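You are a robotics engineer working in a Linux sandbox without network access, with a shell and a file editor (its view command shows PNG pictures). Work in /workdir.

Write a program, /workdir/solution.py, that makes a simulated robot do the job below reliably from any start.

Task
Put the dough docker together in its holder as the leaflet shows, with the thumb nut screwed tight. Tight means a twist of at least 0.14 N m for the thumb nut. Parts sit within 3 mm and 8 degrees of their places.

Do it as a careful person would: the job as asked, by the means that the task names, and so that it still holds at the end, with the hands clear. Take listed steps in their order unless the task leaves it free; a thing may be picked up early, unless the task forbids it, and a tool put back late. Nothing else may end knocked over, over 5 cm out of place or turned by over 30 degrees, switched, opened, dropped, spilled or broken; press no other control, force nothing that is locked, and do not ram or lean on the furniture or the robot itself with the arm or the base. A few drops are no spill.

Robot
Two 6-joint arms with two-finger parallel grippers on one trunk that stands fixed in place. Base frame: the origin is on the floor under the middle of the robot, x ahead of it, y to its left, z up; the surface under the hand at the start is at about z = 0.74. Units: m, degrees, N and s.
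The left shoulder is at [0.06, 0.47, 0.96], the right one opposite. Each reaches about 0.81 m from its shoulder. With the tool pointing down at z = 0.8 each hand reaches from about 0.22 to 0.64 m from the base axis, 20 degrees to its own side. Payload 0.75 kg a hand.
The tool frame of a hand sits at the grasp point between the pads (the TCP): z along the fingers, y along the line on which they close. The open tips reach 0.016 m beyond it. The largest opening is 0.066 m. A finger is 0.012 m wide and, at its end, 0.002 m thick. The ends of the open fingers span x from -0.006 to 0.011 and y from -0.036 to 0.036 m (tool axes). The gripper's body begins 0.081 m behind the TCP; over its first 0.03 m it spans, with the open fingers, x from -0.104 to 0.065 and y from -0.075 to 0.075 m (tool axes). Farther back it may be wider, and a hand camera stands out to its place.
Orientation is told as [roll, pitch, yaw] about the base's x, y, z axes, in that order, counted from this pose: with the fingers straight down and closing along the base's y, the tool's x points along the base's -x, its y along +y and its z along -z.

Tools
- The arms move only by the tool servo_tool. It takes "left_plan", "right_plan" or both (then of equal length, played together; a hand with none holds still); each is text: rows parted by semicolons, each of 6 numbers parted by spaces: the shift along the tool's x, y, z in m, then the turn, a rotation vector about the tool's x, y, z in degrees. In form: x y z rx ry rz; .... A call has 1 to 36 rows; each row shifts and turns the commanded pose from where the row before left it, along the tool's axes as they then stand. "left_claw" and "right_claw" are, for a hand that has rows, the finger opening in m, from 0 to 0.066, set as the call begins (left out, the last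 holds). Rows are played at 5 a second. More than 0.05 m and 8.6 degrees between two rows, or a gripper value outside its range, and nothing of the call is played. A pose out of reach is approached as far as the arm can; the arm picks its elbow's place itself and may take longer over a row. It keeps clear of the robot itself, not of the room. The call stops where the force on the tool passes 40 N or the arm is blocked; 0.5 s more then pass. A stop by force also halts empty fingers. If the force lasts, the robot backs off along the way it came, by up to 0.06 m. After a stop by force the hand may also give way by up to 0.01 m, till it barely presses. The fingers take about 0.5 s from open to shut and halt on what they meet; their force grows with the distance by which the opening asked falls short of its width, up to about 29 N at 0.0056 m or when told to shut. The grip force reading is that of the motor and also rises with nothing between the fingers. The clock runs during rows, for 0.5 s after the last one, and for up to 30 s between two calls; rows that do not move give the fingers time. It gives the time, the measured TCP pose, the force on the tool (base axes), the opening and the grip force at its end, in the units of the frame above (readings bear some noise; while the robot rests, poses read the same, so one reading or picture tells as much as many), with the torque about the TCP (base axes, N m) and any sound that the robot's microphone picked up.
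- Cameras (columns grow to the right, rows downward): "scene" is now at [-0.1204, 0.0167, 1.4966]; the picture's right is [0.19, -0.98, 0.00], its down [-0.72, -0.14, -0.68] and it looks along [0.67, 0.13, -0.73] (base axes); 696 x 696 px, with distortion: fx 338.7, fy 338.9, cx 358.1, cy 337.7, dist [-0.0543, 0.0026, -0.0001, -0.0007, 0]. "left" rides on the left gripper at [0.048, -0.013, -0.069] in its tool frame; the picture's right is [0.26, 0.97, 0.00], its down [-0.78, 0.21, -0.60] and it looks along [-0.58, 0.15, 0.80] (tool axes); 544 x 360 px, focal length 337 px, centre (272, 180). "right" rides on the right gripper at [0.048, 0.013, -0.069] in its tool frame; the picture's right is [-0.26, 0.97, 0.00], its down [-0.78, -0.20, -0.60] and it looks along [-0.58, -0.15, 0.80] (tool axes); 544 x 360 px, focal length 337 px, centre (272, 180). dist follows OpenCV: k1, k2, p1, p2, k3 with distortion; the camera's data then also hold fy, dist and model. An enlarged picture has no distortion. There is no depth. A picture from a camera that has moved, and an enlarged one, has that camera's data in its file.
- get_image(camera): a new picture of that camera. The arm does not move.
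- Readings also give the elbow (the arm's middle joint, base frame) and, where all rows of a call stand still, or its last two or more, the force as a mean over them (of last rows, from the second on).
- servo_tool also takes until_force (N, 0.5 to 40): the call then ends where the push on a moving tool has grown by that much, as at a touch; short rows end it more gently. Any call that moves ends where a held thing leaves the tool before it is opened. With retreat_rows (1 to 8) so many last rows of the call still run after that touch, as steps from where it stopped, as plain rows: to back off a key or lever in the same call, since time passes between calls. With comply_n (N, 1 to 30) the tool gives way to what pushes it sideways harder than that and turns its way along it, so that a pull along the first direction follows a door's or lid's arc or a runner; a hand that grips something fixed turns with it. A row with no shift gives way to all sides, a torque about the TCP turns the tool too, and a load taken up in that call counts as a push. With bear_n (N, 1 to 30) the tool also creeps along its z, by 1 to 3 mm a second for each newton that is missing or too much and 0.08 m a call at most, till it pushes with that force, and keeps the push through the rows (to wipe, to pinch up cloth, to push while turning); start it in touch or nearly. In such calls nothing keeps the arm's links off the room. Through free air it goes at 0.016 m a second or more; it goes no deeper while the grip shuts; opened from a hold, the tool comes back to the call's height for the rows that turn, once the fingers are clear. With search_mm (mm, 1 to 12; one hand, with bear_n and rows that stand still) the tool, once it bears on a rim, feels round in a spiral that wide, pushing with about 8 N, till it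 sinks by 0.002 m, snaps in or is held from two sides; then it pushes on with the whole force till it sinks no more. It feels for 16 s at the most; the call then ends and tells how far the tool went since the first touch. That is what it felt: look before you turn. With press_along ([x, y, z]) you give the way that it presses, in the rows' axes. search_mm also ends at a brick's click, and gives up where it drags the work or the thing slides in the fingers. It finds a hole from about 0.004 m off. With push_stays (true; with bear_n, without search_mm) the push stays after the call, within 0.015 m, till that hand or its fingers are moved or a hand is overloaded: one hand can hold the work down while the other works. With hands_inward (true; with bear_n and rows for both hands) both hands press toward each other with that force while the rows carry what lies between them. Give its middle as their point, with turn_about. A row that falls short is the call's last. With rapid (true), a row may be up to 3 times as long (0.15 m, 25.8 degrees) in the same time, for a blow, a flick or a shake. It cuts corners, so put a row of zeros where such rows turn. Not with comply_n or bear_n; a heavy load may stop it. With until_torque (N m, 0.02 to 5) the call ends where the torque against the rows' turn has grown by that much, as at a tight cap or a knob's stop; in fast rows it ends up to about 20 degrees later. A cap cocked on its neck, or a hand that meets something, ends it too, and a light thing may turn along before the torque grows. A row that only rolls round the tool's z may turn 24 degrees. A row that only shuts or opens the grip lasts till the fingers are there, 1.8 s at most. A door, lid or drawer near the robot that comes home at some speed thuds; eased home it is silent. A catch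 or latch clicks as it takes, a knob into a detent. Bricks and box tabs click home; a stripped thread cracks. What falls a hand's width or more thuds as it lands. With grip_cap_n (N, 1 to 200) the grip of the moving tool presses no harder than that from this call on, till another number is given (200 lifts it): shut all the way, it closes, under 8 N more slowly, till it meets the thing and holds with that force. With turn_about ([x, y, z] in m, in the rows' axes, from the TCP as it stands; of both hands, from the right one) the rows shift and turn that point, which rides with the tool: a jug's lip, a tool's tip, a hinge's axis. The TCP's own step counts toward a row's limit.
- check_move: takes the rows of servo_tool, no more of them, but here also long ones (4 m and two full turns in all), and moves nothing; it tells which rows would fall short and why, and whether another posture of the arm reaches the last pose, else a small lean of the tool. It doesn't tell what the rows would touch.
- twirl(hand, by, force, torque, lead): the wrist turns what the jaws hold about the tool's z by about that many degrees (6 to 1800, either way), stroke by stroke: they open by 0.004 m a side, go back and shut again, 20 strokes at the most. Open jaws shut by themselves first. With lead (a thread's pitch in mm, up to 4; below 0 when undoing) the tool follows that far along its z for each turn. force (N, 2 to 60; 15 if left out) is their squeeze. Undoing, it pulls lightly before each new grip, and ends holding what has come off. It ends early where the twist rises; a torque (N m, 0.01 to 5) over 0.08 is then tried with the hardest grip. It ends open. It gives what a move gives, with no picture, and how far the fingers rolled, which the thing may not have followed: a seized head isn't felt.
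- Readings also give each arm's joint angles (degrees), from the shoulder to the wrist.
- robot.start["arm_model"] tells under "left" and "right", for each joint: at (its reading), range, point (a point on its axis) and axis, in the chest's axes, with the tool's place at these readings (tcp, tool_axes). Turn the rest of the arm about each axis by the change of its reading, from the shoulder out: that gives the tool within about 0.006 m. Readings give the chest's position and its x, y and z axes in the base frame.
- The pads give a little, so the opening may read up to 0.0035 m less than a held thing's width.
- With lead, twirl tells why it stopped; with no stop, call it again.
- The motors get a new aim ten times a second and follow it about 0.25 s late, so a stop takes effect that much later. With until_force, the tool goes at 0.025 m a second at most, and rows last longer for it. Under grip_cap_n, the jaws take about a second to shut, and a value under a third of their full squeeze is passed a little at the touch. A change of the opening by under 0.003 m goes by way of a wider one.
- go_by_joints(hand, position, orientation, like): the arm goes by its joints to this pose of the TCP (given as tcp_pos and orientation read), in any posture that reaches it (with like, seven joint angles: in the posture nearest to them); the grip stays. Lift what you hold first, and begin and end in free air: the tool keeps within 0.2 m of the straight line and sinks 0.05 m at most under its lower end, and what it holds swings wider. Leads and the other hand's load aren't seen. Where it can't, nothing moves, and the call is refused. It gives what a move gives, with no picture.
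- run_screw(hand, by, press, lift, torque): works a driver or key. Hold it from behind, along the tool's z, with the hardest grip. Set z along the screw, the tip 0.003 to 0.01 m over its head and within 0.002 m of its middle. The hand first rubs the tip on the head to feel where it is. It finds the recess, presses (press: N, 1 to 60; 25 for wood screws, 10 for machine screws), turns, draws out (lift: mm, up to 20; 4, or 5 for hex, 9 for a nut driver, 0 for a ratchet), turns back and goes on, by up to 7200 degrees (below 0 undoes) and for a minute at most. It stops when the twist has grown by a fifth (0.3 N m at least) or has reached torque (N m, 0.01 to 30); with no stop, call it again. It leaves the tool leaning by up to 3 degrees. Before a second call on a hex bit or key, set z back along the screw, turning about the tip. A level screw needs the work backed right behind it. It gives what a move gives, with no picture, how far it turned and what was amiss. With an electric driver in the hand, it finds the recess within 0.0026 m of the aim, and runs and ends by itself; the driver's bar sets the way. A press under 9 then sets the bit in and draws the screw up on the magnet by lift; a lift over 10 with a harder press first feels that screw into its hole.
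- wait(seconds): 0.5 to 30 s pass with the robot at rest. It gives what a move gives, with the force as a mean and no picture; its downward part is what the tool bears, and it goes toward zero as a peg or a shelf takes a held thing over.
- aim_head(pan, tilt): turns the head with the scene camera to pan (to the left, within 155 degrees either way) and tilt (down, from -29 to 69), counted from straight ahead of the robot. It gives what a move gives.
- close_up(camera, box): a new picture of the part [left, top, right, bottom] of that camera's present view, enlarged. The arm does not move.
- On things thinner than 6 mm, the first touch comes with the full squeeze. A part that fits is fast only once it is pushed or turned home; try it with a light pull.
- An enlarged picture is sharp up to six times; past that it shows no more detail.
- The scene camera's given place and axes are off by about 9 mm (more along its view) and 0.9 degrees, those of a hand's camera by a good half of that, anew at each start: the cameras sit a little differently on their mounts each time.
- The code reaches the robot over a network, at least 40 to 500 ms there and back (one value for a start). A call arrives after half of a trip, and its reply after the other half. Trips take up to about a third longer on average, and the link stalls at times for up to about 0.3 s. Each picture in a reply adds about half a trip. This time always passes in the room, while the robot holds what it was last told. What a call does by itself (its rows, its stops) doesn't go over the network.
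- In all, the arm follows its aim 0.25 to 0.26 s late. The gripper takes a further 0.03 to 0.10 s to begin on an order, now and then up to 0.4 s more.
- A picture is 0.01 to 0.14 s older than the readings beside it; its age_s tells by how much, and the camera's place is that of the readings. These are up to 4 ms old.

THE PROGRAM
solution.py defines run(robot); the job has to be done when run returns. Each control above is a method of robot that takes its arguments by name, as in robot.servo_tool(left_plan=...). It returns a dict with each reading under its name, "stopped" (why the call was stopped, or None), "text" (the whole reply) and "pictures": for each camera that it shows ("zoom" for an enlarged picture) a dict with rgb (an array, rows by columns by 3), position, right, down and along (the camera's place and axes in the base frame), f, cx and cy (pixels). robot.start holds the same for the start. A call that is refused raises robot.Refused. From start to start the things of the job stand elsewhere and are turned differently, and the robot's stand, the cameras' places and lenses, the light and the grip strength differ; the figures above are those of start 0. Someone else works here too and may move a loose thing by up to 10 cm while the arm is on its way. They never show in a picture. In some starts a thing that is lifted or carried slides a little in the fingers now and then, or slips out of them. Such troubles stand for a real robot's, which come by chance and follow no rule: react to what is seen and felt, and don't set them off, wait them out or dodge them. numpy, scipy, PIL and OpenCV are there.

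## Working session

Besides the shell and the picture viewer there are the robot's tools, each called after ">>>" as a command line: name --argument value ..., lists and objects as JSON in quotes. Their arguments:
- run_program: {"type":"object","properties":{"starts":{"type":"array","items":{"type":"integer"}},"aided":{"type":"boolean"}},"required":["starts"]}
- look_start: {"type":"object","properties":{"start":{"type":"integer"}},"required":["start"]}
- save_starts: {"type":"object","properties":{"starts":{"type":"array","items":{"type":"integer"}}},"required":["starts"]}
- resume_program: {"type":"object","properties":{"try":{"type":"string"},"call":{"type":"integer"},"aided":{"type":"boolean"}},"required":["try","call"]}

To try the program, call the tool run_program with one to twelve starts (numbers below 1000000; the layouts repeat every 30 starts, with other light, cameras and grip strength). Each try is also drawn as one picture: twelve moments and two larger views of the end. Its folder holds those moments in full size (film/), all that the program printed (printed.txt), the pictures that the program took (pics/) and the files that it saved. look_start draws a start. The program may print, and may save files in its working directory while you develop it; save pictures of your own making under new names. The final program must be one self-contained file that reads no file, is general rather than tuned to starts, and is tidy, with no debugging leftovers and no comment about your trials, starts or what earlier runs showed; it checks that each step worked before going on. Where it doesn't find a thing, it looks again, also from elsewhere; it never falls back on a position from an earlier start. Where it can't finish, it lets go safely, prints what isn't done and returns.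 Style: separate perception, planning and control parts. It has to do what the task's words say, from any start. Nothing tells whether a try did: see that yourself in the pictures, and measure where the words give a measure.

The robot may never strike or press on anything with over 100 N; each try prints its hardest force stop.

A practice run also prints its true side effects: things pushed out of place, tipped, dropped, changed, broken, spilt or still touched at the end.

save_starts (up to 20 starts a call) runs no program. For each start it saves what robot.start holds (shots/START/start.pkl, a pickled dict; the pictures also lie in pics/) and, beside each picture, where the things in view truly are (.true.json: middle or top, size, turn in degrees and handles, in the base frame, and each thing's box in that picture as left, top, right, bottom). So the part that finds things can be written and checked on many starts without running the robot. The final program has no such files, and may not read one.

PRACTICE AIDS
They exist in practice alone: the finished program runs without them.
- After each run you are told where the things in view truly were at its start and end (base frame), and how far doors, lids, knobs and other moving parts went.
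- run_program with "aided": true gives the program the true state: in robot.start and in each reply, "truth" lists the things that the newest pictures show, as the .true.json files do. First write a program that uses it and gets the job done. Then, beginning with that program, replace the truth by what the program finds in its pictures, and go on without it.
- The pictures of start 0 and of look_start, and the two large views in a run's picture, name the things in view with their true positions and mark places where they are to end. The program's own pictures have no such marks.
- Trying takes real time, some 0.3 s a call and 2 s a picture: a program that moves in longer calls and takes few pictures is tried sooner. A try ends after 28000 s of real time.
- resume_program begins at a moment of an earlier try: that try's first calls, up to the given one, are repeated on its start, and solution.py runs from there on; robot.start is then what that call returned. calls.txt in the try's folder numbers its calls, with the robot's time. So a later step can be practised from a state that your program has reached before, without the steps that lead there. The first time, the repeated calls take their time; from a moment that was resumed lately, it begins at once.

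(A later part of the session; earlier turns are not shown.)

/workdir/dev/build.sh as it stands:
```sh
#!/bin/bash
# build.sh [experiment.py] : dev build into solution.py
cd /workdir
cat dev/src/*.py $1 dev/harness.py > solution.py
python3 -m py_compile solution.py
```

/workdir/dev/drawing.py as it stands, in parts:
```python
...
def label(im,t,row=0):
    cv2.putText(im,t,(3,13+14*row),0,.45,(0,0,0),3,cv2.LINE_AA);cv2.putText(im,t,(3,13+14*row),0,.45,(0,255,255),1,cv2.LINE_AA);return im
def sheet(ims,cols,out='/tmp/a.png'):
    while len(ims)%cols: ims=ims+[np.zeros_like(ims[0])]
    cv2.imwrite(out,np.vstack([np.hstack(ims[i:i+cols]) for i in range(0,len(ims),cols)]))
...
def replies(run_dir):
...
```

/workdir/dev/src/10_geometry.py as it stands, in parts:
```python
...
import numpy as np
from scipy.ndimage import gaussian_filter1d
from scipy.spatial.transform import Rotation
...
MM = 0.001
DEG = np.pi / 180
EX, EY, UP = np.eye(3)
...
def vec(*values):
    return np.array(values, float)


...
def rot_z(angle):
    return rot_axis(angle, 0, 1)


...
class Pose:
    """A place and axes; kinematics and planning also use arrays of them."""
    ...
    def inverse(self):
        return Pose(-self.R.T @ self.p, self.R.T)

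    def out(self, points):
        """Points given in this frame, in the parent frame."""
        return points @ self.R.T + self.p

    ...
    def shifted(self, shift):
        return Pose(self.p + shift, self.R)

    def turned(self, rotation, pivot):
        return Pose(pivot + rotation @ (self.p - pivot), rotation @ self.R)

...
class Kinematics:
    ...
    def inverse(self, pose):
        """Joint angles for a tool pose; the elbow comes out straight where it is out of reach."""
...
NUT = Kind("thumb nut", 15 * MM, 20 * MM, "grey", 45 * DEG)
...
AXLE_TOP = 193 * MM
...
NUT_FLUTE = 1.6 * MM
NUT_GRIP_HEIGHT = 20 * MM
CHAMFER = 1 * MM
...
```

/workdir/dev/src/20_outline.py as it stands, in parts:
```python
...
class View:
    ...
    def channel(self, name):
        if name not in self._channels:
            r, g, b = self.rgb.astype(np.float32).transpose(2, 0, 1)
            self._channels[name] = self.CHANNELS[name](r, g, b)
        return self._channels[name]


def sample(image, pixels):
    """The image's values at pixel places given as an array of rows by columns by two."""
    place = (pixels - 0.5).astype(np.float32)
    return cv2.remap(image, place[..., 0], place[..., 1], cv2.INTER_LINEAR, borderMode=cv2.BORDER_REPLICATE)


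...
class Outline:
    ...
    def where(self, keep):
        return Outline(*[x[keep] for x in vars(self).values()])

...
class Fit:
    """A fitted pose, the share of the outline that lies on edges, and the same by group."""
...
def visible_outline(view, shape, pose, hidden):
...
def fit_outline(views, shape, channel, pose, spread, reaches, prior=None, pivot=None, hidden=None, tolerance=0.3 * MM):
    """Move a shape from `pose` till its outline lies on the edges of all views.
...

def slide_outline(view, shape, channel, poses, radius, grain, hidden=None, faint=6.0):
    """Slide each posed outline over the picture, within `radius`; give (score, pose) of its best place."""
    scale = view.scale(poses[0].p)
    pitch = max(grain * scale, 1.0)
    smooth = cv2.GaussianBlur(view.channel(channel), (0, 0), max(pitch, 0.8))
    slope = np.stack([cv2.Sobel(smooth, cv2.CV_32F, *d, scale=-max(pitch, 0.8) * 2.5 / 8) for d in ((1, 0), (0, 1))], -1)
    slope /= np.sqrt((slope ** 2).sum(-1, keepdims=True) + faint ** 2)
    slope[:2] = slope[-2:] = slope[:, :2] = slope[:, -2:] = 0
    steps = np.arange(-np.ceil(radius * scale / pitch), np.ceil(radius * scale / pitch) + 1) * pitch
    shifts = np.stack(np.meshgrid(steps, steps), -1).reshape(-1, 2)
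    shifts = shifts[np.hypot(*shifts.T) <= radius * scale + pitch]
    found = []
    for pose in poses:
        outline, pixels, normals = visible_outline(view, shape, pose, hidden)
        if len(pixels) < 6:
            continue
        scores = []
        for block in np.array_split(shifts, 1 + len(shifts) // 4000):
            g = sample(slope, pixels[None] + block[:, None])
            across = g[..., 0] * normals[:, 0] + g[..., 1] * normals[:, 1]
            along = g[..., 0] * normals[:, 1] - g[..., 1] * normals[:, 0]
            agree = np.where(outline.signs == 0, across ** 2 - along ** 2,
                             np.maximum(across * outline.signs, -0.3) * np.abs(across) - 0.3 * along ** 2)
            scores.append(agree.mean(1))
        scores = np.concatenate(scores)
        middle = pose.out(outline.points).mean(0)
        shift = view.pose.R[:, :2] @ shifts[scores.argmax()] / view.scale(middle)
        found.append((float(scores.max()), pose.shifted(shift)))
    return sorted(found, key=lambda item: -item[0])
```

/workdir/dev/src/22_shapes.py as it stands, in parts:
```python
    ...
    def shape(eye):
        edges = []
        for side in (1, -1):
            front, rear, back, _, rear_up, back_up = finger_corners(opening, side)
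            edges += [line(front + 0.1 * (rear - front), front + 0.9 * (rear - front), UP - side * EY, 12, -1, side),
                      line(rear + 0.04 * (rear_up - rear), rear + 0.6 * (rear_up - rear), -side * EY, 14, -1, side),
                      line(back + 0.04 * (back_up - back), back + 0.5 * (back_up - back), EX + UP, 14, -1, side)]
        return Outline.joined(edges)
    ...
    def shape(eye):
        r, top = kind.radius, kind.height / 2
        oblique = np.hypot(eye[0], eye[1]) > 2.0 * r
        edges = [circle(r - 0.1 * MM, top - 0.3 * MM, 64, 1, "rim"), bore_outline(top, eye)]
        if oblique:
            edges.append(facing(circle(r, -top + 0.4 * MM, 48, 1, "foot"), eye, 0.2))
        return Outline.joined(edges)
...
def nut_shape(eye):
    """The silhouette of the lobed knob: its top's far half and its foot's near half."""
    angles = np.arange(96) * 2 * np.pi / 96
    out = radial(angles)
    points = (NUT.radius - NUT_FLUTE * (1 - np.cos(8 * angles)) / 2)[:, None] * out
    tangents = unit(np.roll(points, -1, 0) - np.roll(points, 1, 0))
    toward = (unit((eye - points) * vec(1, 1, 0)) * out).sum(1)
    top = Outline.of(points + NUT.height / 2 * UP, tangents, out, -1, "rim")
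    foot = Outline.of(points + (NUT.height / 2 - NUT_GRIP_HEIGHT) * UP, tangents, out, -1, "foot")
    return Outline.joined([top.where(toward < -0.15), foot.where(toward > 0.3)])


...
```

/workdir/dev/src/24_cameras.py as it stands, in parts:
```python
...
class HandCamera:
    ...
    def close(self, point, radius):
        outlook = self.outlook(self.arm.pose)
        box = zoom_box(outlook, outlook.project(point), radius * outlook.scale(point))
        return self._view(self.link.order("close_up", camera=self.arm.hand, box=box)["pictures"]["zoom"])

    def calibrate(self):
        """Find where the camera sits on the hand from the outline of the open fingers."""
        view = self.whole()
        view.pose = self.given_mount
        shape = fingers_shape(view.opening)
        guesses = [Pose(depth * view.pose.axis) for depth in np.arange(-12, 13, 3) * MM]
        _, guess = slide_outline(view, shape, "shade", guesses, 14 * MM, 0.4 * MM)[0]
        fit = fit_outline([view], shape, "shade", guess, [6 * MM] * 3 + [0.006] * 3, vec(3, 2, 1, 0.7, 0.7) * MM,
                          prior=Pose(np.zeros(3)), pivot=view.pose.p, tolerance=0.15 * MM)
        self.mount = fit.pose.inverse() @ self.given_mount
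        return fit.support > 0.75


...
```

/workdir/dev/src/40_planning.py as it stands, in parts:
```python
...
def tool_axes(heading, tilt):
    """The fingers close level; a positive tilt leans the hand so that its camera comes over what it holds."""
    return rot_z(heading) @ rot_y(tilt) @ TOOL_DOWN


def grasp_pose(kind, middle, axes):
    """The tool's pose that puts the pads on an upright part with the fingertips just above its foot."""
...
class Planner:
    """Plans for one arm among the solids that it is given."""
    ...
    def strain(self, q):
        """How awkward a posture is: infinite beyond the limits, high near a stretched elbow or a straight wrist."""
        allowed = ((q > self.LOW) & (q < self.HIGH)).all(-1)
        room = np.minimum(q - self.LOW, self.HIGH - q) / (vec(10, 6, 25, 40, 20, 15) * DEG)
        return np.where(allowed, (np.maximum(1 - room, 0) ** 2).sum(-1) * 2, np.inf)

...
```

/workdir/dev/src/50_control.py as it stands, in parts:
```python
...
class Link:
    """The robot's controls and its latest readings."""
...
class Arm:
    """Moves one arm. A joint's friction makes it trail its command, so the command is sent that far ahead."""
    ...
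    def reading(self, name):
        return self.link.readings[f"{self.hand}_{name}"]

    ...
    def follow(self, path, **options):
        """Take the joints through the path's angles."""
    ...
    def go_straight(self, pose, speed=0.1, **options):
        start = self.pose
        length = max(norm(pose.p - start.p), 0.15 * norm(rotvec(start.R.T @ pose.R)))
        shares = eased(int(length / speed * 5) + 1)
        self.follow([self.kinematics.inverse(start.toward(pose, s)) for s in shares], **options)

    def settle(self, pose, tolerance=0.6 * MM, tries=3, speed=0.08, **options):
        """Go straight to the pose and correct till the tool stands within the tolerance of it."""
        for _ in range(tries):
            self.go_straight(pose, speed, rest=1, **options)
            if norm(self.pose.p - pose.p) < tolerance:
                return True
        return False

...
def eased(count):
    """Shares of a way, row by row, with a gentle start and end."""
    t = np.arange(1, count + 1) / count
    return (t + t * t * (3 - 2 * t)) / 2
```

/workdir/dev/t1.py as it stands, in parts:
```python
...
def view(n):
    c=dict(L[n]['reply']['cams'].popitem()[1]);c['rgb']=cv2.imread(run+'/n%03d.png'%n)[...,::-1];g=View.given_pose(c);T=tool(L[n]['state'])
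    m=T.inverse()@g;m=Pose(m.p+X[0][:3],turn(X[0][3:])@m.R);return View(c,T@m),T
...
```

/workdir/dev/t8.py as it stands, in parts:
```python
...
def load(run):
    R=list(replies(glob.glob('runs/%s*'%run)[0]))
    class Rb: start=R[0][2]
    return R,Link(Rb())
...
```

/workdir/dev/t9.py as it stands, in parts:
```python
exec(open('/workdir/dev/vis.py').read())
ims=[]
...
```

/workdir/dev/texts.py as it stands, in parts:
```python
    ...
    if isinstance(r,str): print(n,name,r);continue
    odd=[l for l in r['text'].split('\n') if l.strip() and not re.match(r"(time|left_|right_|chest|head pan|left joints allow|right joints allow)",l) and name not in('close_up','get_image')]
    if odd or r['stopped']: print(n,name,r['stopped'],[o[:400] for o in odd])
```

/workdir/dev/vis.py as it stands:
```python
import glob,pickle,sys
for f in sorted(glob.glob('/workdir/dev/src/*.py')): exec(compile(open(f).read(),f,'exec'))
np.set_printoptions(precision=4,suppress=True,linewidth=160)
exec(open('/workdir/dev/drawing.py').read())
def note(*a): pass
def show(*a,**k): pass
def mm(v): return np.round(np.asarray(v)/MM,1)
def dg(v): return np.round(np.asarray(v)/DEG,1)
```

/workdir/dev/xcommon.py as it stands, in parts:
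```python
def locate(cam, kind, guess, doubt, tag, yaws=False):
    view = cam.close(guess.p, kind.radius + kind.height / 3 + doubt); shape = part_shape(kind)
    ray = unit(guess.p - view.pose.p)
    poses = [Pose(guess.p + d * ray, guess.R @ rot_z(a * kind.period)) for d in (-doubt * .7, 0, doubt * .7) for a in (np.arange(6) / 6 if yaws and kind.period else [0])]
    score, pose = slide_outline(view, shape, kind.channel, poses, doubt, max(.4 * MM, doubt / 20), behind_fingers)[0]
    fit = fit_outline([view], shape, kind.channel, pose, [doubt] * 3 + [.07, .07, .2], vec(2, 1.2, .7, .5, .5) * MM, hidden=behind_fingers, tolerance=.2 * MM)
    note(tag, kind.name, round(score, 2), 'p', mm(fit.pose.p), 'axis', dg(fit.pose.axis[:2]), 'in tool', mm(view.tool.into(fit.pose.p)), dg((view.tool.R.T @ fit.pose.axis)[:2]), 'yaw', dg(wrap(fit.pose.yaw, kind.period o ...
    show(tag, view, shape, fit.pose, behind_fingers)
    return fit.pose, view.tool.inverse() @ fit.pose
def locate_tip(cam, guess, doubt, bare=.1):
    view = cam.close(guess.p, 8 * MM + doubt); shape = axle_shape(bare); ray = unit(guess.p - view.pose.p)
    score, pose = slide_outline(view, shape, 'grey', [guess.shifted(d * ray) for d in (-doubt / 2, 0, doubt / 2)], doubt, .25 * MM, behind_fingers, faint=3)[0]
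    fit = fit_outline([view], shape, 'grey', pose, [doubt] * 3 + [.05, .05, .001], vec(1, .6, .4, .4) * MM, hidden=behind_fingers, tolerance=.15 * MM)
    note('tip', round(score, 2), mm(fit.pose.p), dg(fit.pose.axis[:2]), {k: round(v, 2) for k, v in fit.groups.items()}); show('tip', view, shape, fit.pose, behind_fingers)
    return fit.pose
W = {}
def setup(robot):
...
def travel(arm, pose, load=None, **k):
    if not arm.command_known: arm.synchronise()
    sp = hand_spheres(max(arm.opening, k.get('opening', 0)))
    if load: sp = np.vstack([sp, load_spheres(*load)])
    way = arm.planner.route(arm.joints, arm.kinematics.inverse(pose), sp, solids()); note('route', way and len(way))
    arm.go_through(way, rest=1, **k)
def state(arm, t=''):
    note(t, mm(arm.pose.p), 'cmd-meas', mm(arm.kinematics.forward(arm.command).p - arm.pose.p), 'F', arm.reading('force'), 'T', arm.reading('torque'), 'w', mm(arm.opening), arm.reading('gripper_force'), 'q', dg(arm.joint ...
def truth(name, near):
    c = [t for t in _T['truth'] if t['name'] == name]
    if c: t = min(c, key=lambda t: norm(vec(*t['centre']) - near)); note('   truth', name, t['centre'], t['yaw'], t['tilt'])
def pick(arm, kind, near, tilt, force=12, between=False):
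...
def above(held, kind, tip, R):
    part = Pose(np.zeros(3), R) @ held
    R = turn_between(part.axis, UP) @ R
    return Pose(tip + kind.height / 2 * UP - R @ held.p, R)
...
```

View /tmp/a.png

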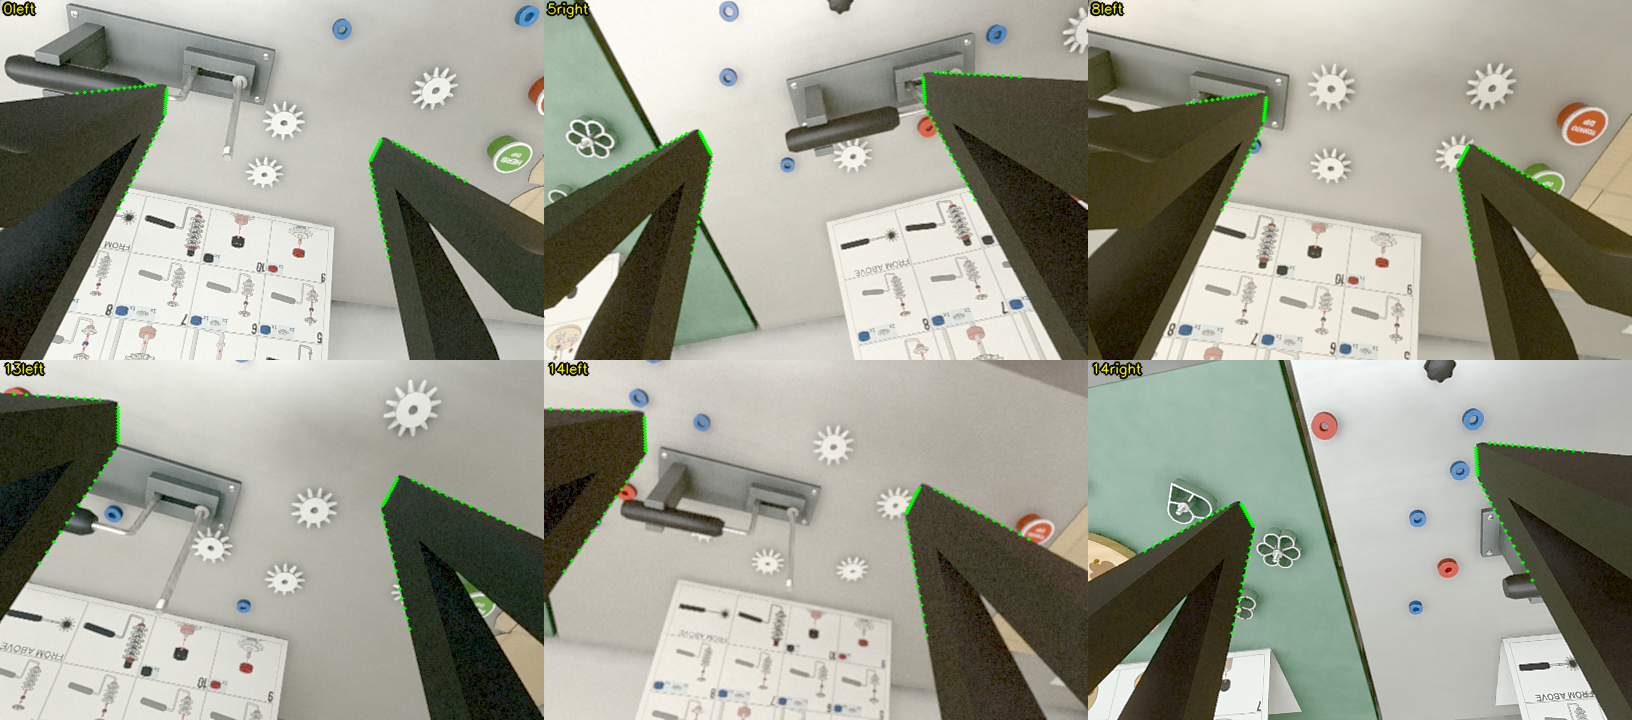

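```bash
cd /workdir && SIZE=400 COLS=4 python3 dev/replay.py 012 8 40 --quiet; sed -n 30,60p runs/012_start14/trace.txt | cut -c1-220
```

```text
[  33   45.7]    truth thumb nut [0.509, 0.276, 0.945] -138.0 1
[  34   47.0] down 5 [512.5 276.6 949.6] cmd-meas [ 1.9 -2.4  4.3] F [-1.6, 1.3, 1.2] T [0.0, 0.05, -0.03] w 28.2 13.1 q [-17.6  45.7  50.3 -13.7  92.1 -56.7]
[  34   47.0] err [-1.3 -0.1 -5. ]
[  35   47.0] down thumb nut 0.94 p [507.3 273.2 938.4] axis [-0.5  0.1] in tool [ 2.8  0.1 12.3] [15.8 -0.3] yaw -5.0 {'foot': 1.0, 'rim': 0.86}
[  35   47.0]    truth thumb nut [0.508, 0.274, 0.944] -139.0 1
[  36   48.4] down 8 [515.2 276.7 948.5] cmd-meas [ 3.6 -0.8  1.3] F [-3.1, 1.4, 5.8] T [0.03, 0.17, -0.04] w 28.2 12.7 q [-17.4  46.   50.1 -14.1  91.7 -56.8]
[  36   48.4] err [ 1.4 -0.  -6.1]
[  37   48.4] down thumb nut 0.95 p [510.  273.4 937.4] axis [-0.3  0.5] in tool [ 2.9  0.1 12.3] [15.5 -0.6] yaw -4.6 {'foot': 1.0, 'rim': 0.85}
[  37   48.4]    truth thumb nut [0.511, 0.274, 0.943] -139.0 1
[  38   53.7] turned [512.3 265.4 947.8] cmd-meas [-0.1  0.2 19.5] F [5.3, -3.7, 2.8] T [-0.03, 0.12, 0.02] w 28.2 12.4 q [-28.9  49.5  44.1  11.6  97.2  51.7]
[  38   53.7]    by [  -0.1   -0.2 -120.2] lag [-0.1 -2.6  0.7  0.3 -0.6  0. ] None
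[  39   53.7] turned thumb nut 0.91 p [511.4 269.3 936.8] axis [0.5 0.6] in tool [ 2.7  0.1 12.3] [16.  -0.6] yaw 10.4 {'rim': 0.9}
[  39   53.7]    truth thumb nut [0.512, 0.275, 0.942] 102.0 3
[  42   60.5] back thumb nut 0.03 p [513.5 269.5 934.1] axis [0.1 0.8] in tool [-1.4 -1.3  8. ] [15.  -0.6] yaw 9.9 {'foot': 0.28, 'rim': 0.06}
[  42   60.5]    truth thumb nut [0.693, 0.171, 0.75] 75.0 180
[  45   66.2] regrip [516.8 272.7 944.9] cmd-meas [ 1.5 -1.5 24.4] F [-1.0, 0.2, -1.7] T [-0.02, -0.07, -0.01] w 0.0 25.2 q [-18.4  47.4  48.1 -12.3  92.7 -57.9]
[  46   71.3] turned [514.1 264.7 940.5] cmd-meas [ 0.8 -0.9 23.3] F [7.2, -4.1, 0.3] T [0.01, 0.12, 0.06] w 0.0 26.0 q [-28.9  48.7  46.6  11.5  93.9  51.2]
[  46   71.3]    by [  -0.4    0.2 -119.9] lag [-0.1 -2.8  0.2  0.2 -0.4  0.2] None
[  47   71.3] turned thumb nut 0.31 p [510.8 269.4 926.3] axis [0.5 0.6] in tool [ 3.6 -2.6 15.1] [15.1  0.5] yaw -17.4 {'rim': 0.35}
[  47   71.3]    truth thumb nut [0.693, 0.171, 0.75] 75.0 180
[  50   78.1] back thumb nut 0.15 p [512.8 270.1 928.4] axis [-1.3  2.2] in tool [  0.3 -11.7   9.1] [13.5  4.4] yaw -21.7 {'foot': 0.22, 'rim': 0.0}
[  50   78.1]    truth thumb nut [0.693, 0.171, 0.75] 75.0 180
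[  53   83.8] regrip [516.9 272.4 936.1] cmd-meas [ 2.2 -0.5  7. ] F [-3.4, 1.4, -0.4] T [-0.02, -0.06, 0.03] w 0.0 0.0 q [-18.1  47.6  49.5 -13.1  91.1 -57.2]
[  54   88.9] turned [512.5 264.7 932. ] cmd-meas [ 1.  -0.7 23.1] F [5.8, -3.4, 0.0] T [0.02, 0.08, 0.02] w 0.0 0.1 q [-29.2  49.2  47.5  12.2  93.3  50.6]
[  54   88.9]    by [   0.1    0.3 -120. ] lag [-0.  -2.8  0.2 -0.  -0.4  0.3] None
[  55   88.9] turned thumb nut 0.3 p [510.8 271.5 925.4] axis [ 2.8 -0. ] in tool [ 7.  -0.7  8.5] [15.   2.6] yaw -1.8 {'rim': 0.21}
[  55   88.9]    truth thumb nut [0.693, 0.171, 0.75] 75.0 180
[  58   95.7] back thumb nut 0.21 p [512.1 274.8 925.1] axis [1.2 0.1] in tool [  1.7 -11.4   5.4] [13.5  1.9] yaw -3.0 {'foot': 0.41, 'rim': 0.0}
[  58   95.7]    truth thumb nut [0.693, 0.171, 0.75] 75.0 180
[  61  101.6] regrip [517.  276.1 933. ] cmd-meas [ 0.6 -1.5  7.5] F [-3.2, 1.3, -1.5] T [-0.06, -0.11, 0.0] w 0.0 0.0 q [-17.9  47.4  50.5 -12.8  90.4 -56.8]
[  62  106.7] turned [510.7 269.6 928.1] cmd-meas [ 0.9 -1.5 23.6] F [6.1, -3.6, 0.5] T [0.03, 0.11, 0.03] w 0.0 0.1 q [-28.6  48.   50.3  11.6  91.2  50.9]
```

View /tmp/a.png

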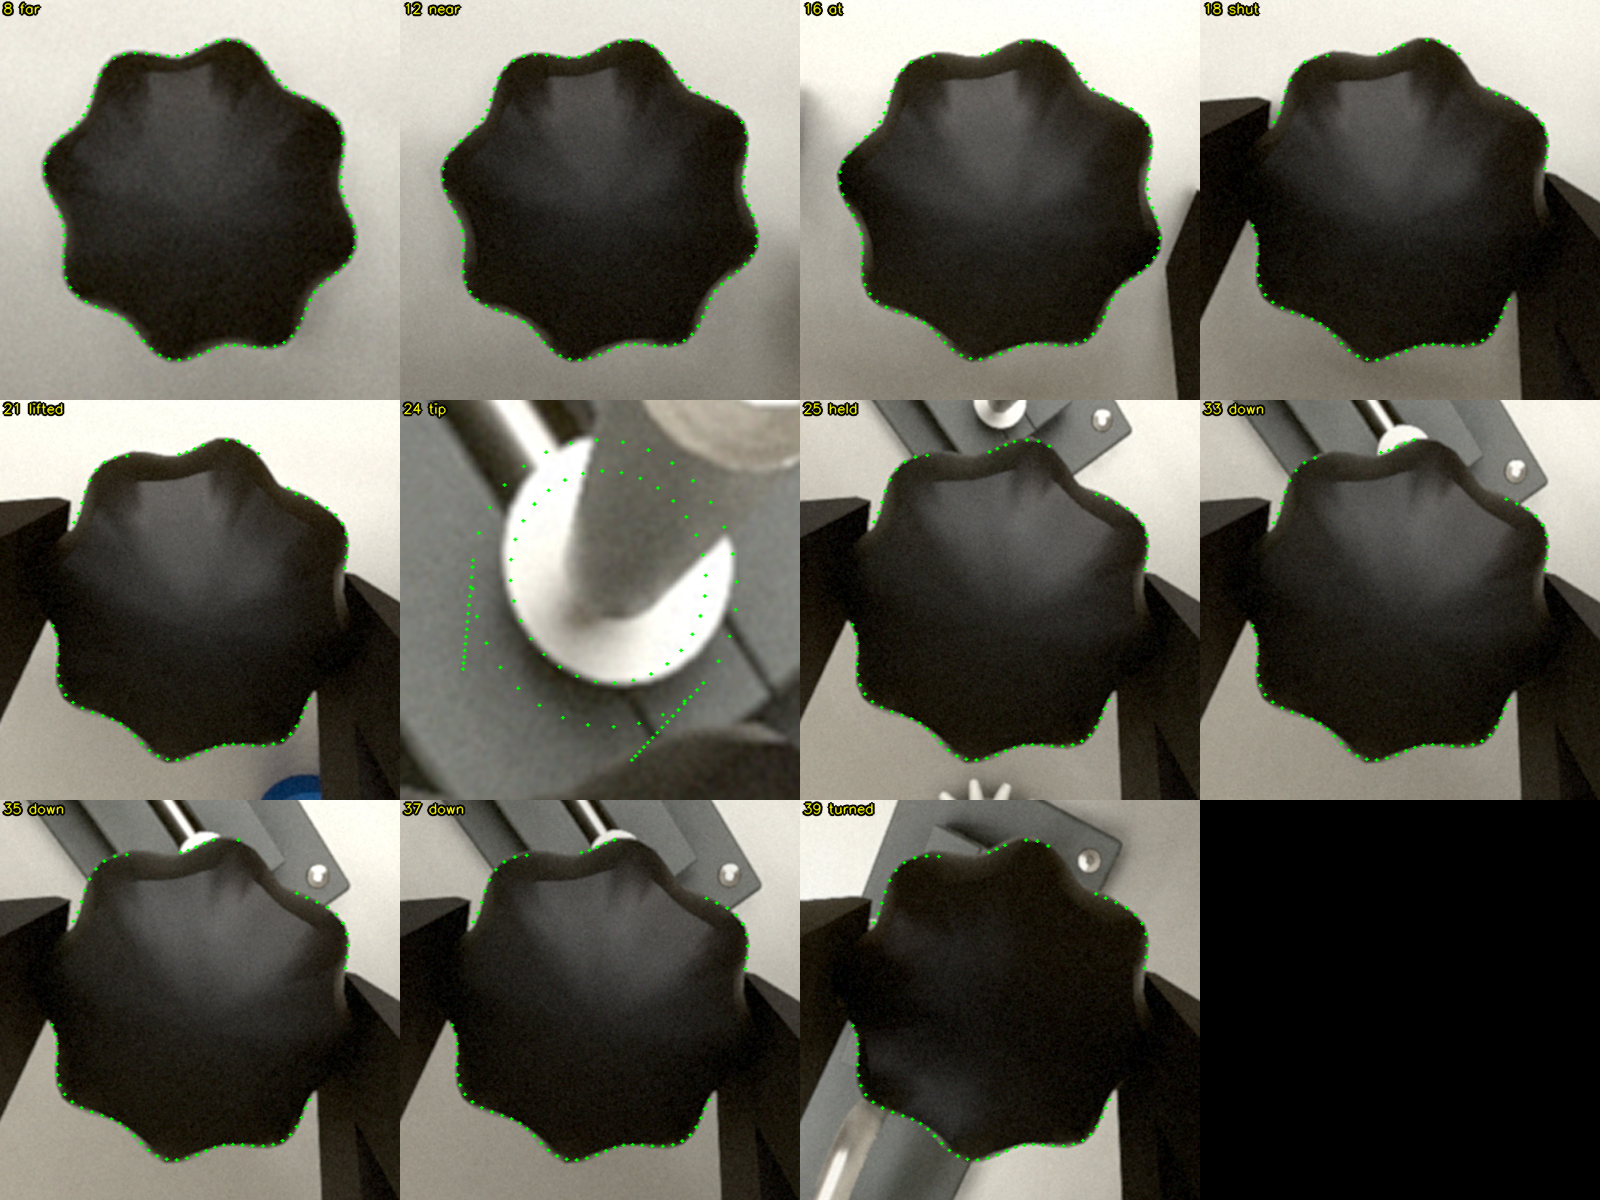

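```bash
cd /workdir && grep -n "tip" runs/011_start0/trace.txt runs/010_start0/trace.txt | cut -c1-200; cat > /tmp/t.py <<'E'
exec(open('/workdir/dev/vis.py').read())
ims=[]
for run in('011','012'):
    R=list(replies(glob.glob('runs/%s*'%run)[0]))
    for n,(name,a,r) in enumerate(R):
        if name=='get_image' and n>5 and R[n+1][0]=='close_up' and n<110:
            if run=='012' and n>30: continue
            ims+= [label(r['pictures'][a['camera']]['rgb'][...,::-1].copy(),f'{run} {n}'),R[n+1][2]['pictures']['zoom']['rgb'][...,::-1].copy()]
print([i.shape for i in ims])
ims=[cv2.resize(i,(544,360)) for i in ims]
sheet(ims,2)
E
python3 /tmp/t.py
```

```text
runs/011_start0/trace.txt:21:[  25   35.4] tip 0.78 [399.1 172.3 933. ] [-0.6  1.8] {'face': 1.0, 'cone': 0.88, 'flanks': 0.93}
runs/011_start0/trace.txt:57:[  55   69.0] tip 0.78 [397.4 172.8 934.1] [0.3 1. ] {'face': 1.0, 'cone': 0.67, 'flanks': 1.0}
runs/011_start0/trace.txt:97:[  90  114.4] tip 0.84 [395.7 172.6 933.4] [-0.5  1.2] {'face': 1.0, 'cone': 0.88, 'flanks': 1.0}
[(360, 544, 3), (360, 544, 3), (360, 544, 3), (360, 544, 3), (360, 544, 3), (360, 544, 3), (360, 544, 3), (360, 544, 3)]
```

View /tmp/a.png

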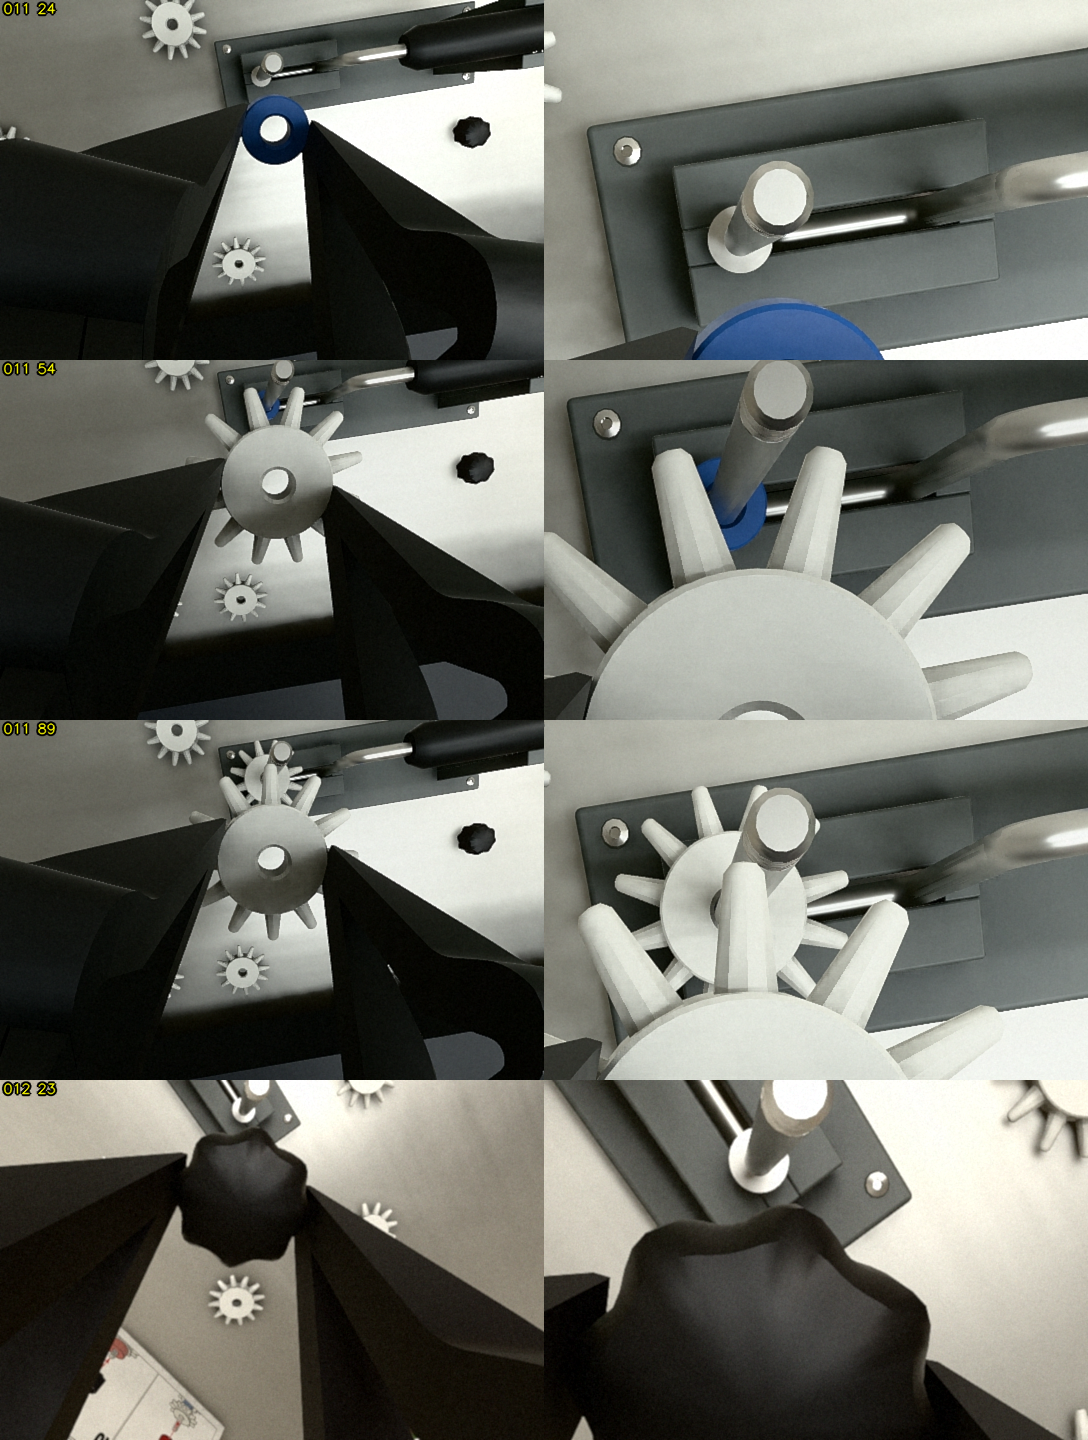

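```bash
cd /workdir && ls -l --time-style=full-iso runs/008_start1/pics | sed -n '2p;$p'; ls -l --time-style=full-iso runs/008_start3/pics | sed -n '2p;$p'; ls -l --time-style=full-iso runs/008_start1 runs/008_start3 | cut -c24-; nproc
python3 - <<'E'
import re
p='/workdir/dev/src/20_outline.py'
s=open(p).read()
i=s.index('def slide_outline')
s=s[:i]+'''def slide_outline(view, shape, channel, poses, radius, grain, hidden=None, faint=6.0):
    """Slide each posed outline over the picture, within `radius`; give the poses that match well, the best first."""
    scale = view.scale(poses[0].p)
    pitch = max(grain * scale, 1.0)
    smooth = cv2.GaussianBlur(view.channel(channel), (0, 0), pitch)
    slope = np.stack([cv2.Sobel(smooth, cv2.CV_32F, *d, scale=-pitch * 2.5 / 8) for d in ((1, 0), (0, 1))], -1)
    slope /= np.sqrt((slope ** 2).sum(-1, keepdims=True) + faint ** 2)
    slope[:2] = slope[-2:] = slope[:, :2] = slope[:, -2:] = 0
    steps = np.arange(-np.ceil(radius * scale / pitch), np.ceil(radius * scale / pitch) + 1) * pitch
    shifts = np.stack(np.meshgrid(steps, steps), -1)
    found = []
    for pose in poses:
        outline, pixels, normals = visible_outline(view, shape, pose, hidden)
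        if len(pixels) < 6:
            continue
        scores = []
        for block in np.array_split(shifts.reshape(-1, 2), 1 + shifts.size // 8000):
            g = sample(slope, pixels[None] + block[:, None])
            across = g[..., 0] * normals[:, 0] + g[..., 1] * normals[:, 1]
            along = g[..., 0] * normals[:, 1] - g[..., 1] * normals[:, 0]
            agree = np.where(outline.signs == 0, across ** 2 - along ** 2,
                             np.maximum(across * outline.signs, -0.3) * np.abs(across) - 0.3 * along ** 2)
            scores.append(agree.mean(1))
        scores = np.concatenate(scores).reshape(shifts.shape[:2])
        peaks = scores == maximum_filter(scores, 9)
        to_metres = view.pose.R[:, :2] / view.scale(pose.out(outline.points).mean(0))
        found += [(scores[peaks][i], pose.shifted(to_metres @ shifts[peaks][i])) for i in np.argsort(-scores[peaks])[:3]]
    return [pose for _, pose in sorted(found, key=lambda item: -item[0])]


def best_fit(guesses, fitter, enough=0.85, most=6):
    """Fit from one guess after another till one is good enough; give the best."""
    fits = [Fit(None, 0.0, {})]
    for guess in guesses[:most]:
        fits.append(fitter(guess))
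        if fits[-1].support > enough:
            break
    return max(fits, key=lambda fit: fit.support)
'''
open(p,'w').write(s)
p='/workdir/dev/src/10_geometry.py'
s=open(p).read()
s=s.replace('import gaussian_filter1d','import gaussian_filter1d, maximum_filter')
open(p,'w').write(s)
p='/workdir/dev/src/24_cameras.py'
s=open(p).read()
s=s.replace('''np.arange(-12, 13, 3) * MM]
        _, guess = slide_outline(view, shape, "shade", guesses, 14 * MM, 0.4 * MM)[0]''','''np.arange(-18, 19, 3) * MM]
        guess = slide_outline(view, shape, "shade", guesses, 20 * MM, 0.4 * MM)[0]''')
open(p,'w').write(s)
p='/workdir/dev/xcommon.py'
s=open(p).read()
s=s.replace("score, pose = slide_outline(view, shape, kind.channel, poses, doubt, max(.4 * MM, doubt / 20), behind_fingers)[0]","score = 0; pose = slide_outline(view, shape, kind.channel, poses, doubt, max(.4 * MM, doubt / 20), behind_fingers)[0]")
s=s.replace("""    score, pose = slide_outline(view, shape, 'grey', [guess.shifted(d * ray) for d in (-doubt / 2, 0, doubt / 2)], doubt, .25 * MM, behind_fingers, faint=3)[0]
    fit = fit_outline([view], shape, 'grey', pose, [doubt] * 3 + [.05, .05, .001], vec(1, .6, .4, .4) * MM, hidden=behind_fingers, tolerance=.15 * MM)
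    note('tip', round(score, 2),""","""    poses = slide_outline(view, shape, 'grey', [guess.shifted(d * ray) for d in (-doubt / 2, 0, doubt / 2)], doubt, .25 * MM, behind_fingers, faint=3)
    fit = best_fit(poses, lambda pose: fit_outline([view], shape, 'grey', pose, [doubt] * 3 + [.05, .05, .001], vec(1, .6, .4, .4) * MM, hidden=behind_fingers, tolerance=.15 * MM))
    note('tip', round(fit.support, 2),""")
open(p,'w').write(s)
E
cat > dev/x3.py <<'E'
def spin(arm, centre, angle, sink, rows=None, drift=np.zeros(3), start=None, **k):
    start = start or arm.pose; n = rows or int(abs(angle) / (6 * DEG)) + 1
    arm.follow([arm.kinematics.inverse(start.turned(rot_z(angle * s), centre).shifted(s * (drift - sink * UP))) for s in eased(n)], rest=1, **k)
def run(robot):
    setup(robot); L = W['left']; cam = L.cam; tilt = 15 * DEG
    nut = [p for k, p in W['parts'] if k is NUT][0]; c = nut.p[:2]
    for t, hd in ((-35, 130), (0, 130)):
        travel(L, grasp_pose(NUT, nut.p + .03 * UP, tool_axes(hd * DEG, t * DEG))); cam.close(nut.p, .03)
    tip = Pose(W['holder'].p + AXLE_TOP * UP); tips = {}
    for k, hd in enumerate((40, 0, -40, -80, 40)):
        st = grasp_pose(NUT, tip.p + .02 * UP, tool_axes(hd * DEG, tilt))
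        if k == 0: travel(L, st.shifted(.02 * UP)); tip = locate_tip(cam, tip, 12 * MM); st = grasp_pose(NUT, tip.p + .02 * UP, tool_axes(hd * DEG, tilt))
        travel(L, st); tips[hd] = locate_tip(cam, tip, 8 * MM); state(L, 'station %d' % hd)
    held = pick(L, NUT, c, tilt, force=15); R = tool_axes(40 * DEG, tilt); tip = tips[40]
    seat = above(held, NUT, tip.p, R)
    travel(L, seat.shifted(.025 * UP), (NUT, held))
    _, held = locate(cam, NUT, L.pose @ held, 3 * MM, 'held'); seat = above(held, NUT, tip.p, R)
    L.settle(seat.shifted(.008 * UP), MM); L.settle(seat.shifted(.003 * UP), .5 * MM); note('err', mm(L.pose.p - seat.p))
    for d in (0, 2, 4, 6, 8):
        L.go_straight(seat.shifted(-d * MM * UP), .03, rest=1); state(L, 'down %d' % d); note('err', mm(L.pose.p - seat.p))
        locate(cam, NUT, L.pose @ held, 3 * MM, 'down'); truth(NUT.name, tip.p)
        if L.reading('force')[2] > 7: break
    robot.close_up(camera='scene', box=[290, 260, 406, 376])
E
sed -i 's/^NUT_GRIP_HEIGHT = 20 \* MM/NUT_GRIP_HEIGHT = 15 * MM\nNUT_DOME = 5 * MM/' dev/src/10_geometry.py
sed -i 's/top = Outline.of(points + NUT.height \/ 2 \* UP/top = Outline.of(points + (NUT.height \/ 2 - NUT_DOME) * UP/; s/(NUT.height \/ 2 - NUT_GRIP_HEIGHT) \* UP/(NUT.height \/ 2 - NUT_DOME - NUT_GRIP_HEIGHT) * UP/' dev/src/22_shapes.py
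grep -n NUT_DOME dev/src/*; dev/build.sh "dev/xcommon.py dev/x3.py"
python3 - <<'E'
exec(open('/workdir/dev/vis.py').read())
st=pickle.load(open('/workdir/shots/14/start.pkl','rb'))
class Rb: start=st
a=Arm(Link(Rb()),'left'); P=Planner('left',a.kinematics)
for t,hd in((-35,130),(0,130)):
    q=a.kinematics.inverse(grasp_pose(NUT,vec(.293,.027,.78),tool_axes(hd*DEG,t*DEG)));print(dg(q),P.strain(q))
E
```

```text
-rw-r--r-- 1 agent agent    196 1970-01-01 00:00:00.000000000 +0000 000_left.json
-rw-r--r-- 1 agent agent 712613 1970-01-01 00:00:00.000000000 +0000 000_scene.png
-rw-r--r-- 1 agent agent    197 1970-01-01 00:00:00.000000000 +0000 000_left.json
-rw-r--r-- 1 agent agent 744398 1970-01-01 00:00:00.000000000 +0000 000_scene.png


t   2733 1970-01-01 00:00:00.000000000 +0000 calls.txt
t   4096 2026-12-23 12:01:48.854311579 +0000 film
t 935833 1970-01-01 00:00:00.000000000 +0000 film.png
t 300576 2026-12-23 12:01:35.935630286 +0000 log.pkl
t   4096 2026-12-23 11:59:07.841972479 +0000 pics
t      0 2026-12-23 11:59:07.797662839 +0000 printed.txt
t   4730 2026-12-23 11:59:07.297891033 +0000 solution.py
t   1579 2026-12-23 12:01:35.946312159 +0000 trace.txt



t   2718 1970-01-01 00:00:00.000000000 +0000 calls.txt
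t   4096 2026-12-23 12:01:27.726312528 +0000 film
t 912840 1970-01-01 00:00:00.000000000 +0000 film.png
t 300310 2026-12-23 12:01:16.551170530 +0000 log.pkl
t   4096 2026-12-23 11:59:09.052727003 +0000 pics
t      0 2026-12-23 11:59:09.013623851 +0000 printed.txt
t   4730 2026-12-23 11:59:08.507360561 +0000 solution.py
t   1573 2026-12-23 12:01:16.551170530 +0000 trace.txt
2
dev/src/10_geometry.py:209:NUT_DOME = 5 * MM
dev/src/22_shapes.py:64:    top = Outline.of(points + (NUT.height / 2 - NUT_DOME) * UP, tangents, out, -1, "rim")
dev/src/22_shapes.py:65:    foot = Outline.of(points + (NUT.height / 2 - NUT_DOME - NUT_GRIP_HEIGHT) * UP, tangents, out, -1, "foot")
[-59.9  90.5   0.   -6.8 123.9 168.1] inf
[-62.3  52.5  69.    0.   58.5 167.7] inf
```

```bash
cd /workdir && sed -i 's/((-35, 130), (0, 130))/((-38, -57), (-10, -57))/' dev/x3.py && dev/build.sh "dev/xcommon.py dev/x3.py"
```

```text
(no output)
```

>>> run_program --starts '[14]' --aided true

```text
start 14: the program ran to its end; ended at 84 s after 54 calls; force stops 0; side effects: dd nut is still touched; picture: runs/013_start14/film.png
truly, at the start (base frame, m): end bush middle [0.331, -0.094, 0.745], turned 27.0 degrees; pin wheel middle [0.462, 0.422, 0.746], turned -139.0 degrees; wheel spacer middle [0.408, 0.049, 0.745], turned 41.0 degrees; pin wheel middle [0.584, 0.146, 0.746], turned -133.0 degrees; wheel spacer middle [0.352, 0.064, 0.745], turned -56.0 degrees; pin wheel middle [0.628, 0.257, 0.746], turned -94.0 degrees; wheel spacer middle [0.463, -0.004, 0.745], turned -129.0 degrees; pin wheel middle [0.504, 0.519, 0.746], turned 96.0 degrees; wheel spacer middle [0.617, -0.021, 0.745], turned -5.0 degrees; pin wheel middle [0.607, 0.405, 0.746], turned 62.0 degrees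; wheel spacer middle [0.417, 0.127, 0.745], turned 170.0 degrees; pin wheel middle [0.4, 0.302, 0.746], turned -87.0 degrees; end bush middle [0.549, 0.03, 0.745], turned 164.0 degrees; thumb nut middle [0.293, 0.032, 0.75], turned 177.0 degrees; docker frame middle [0.5, 0.174, 0.842], turned -90.0 degrees; flower batter mould middle [0.475, -0.19, 0.759], turned -110.0 degrees
truly, at the end (base frame, m): end bush middle [0.331, -0.094, 0.745], turned 27.0 degrees; pin wheel middle [0.462, 0.422, 0.746], turned -139.0 degrees; wheel spacer middle [0.408, 0.049, 0.745], turned 41.0 degrees; pin wheel middle [0.584, 0.146, 0.746], turned -133.0 degrees; wheel spacer middle [0.352, 0.064, 0.745], turned -56.0 degrees; pin wheel middle [0.628, 0.257, 0.746], turned -94.0 degrees; wheel spacer middle [0.463, -0.004, 0.745], turned -129.0 degrees; pin wheel middle [0.504, 0.519, 0.746], turned 96.0 degrees; wheel spacer middle [0.617, -0.021, 0.745], turned -5.0 degrees; pin wheel middle [0.607, 0.405, 0.746], turned 62.0 degrees; wheel spacer middle [0.417, 0.127, 0.745], turned 170.0 degrees; pin wheel middle [0.4, 0.302, 0.746], turned -87.0 degrees; end bush middle [0.549, 0.03, 0.745], turned 164.0 degrees; thumb nut middle [0.499, 0.27, 0.941], turned -139.0 degrees; docker frame middle [0.5, 0.174, 0.842], turned -90.0 degrees; rosette board middle [0.5, -0.48, 0.754], turned -90.0 degrees
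truly, parts that move: pizza box right front ear turns from 90 (shut) to 0 (open) degrees: 0 at the start, 0 to 0 on the way, 0 at the end
```

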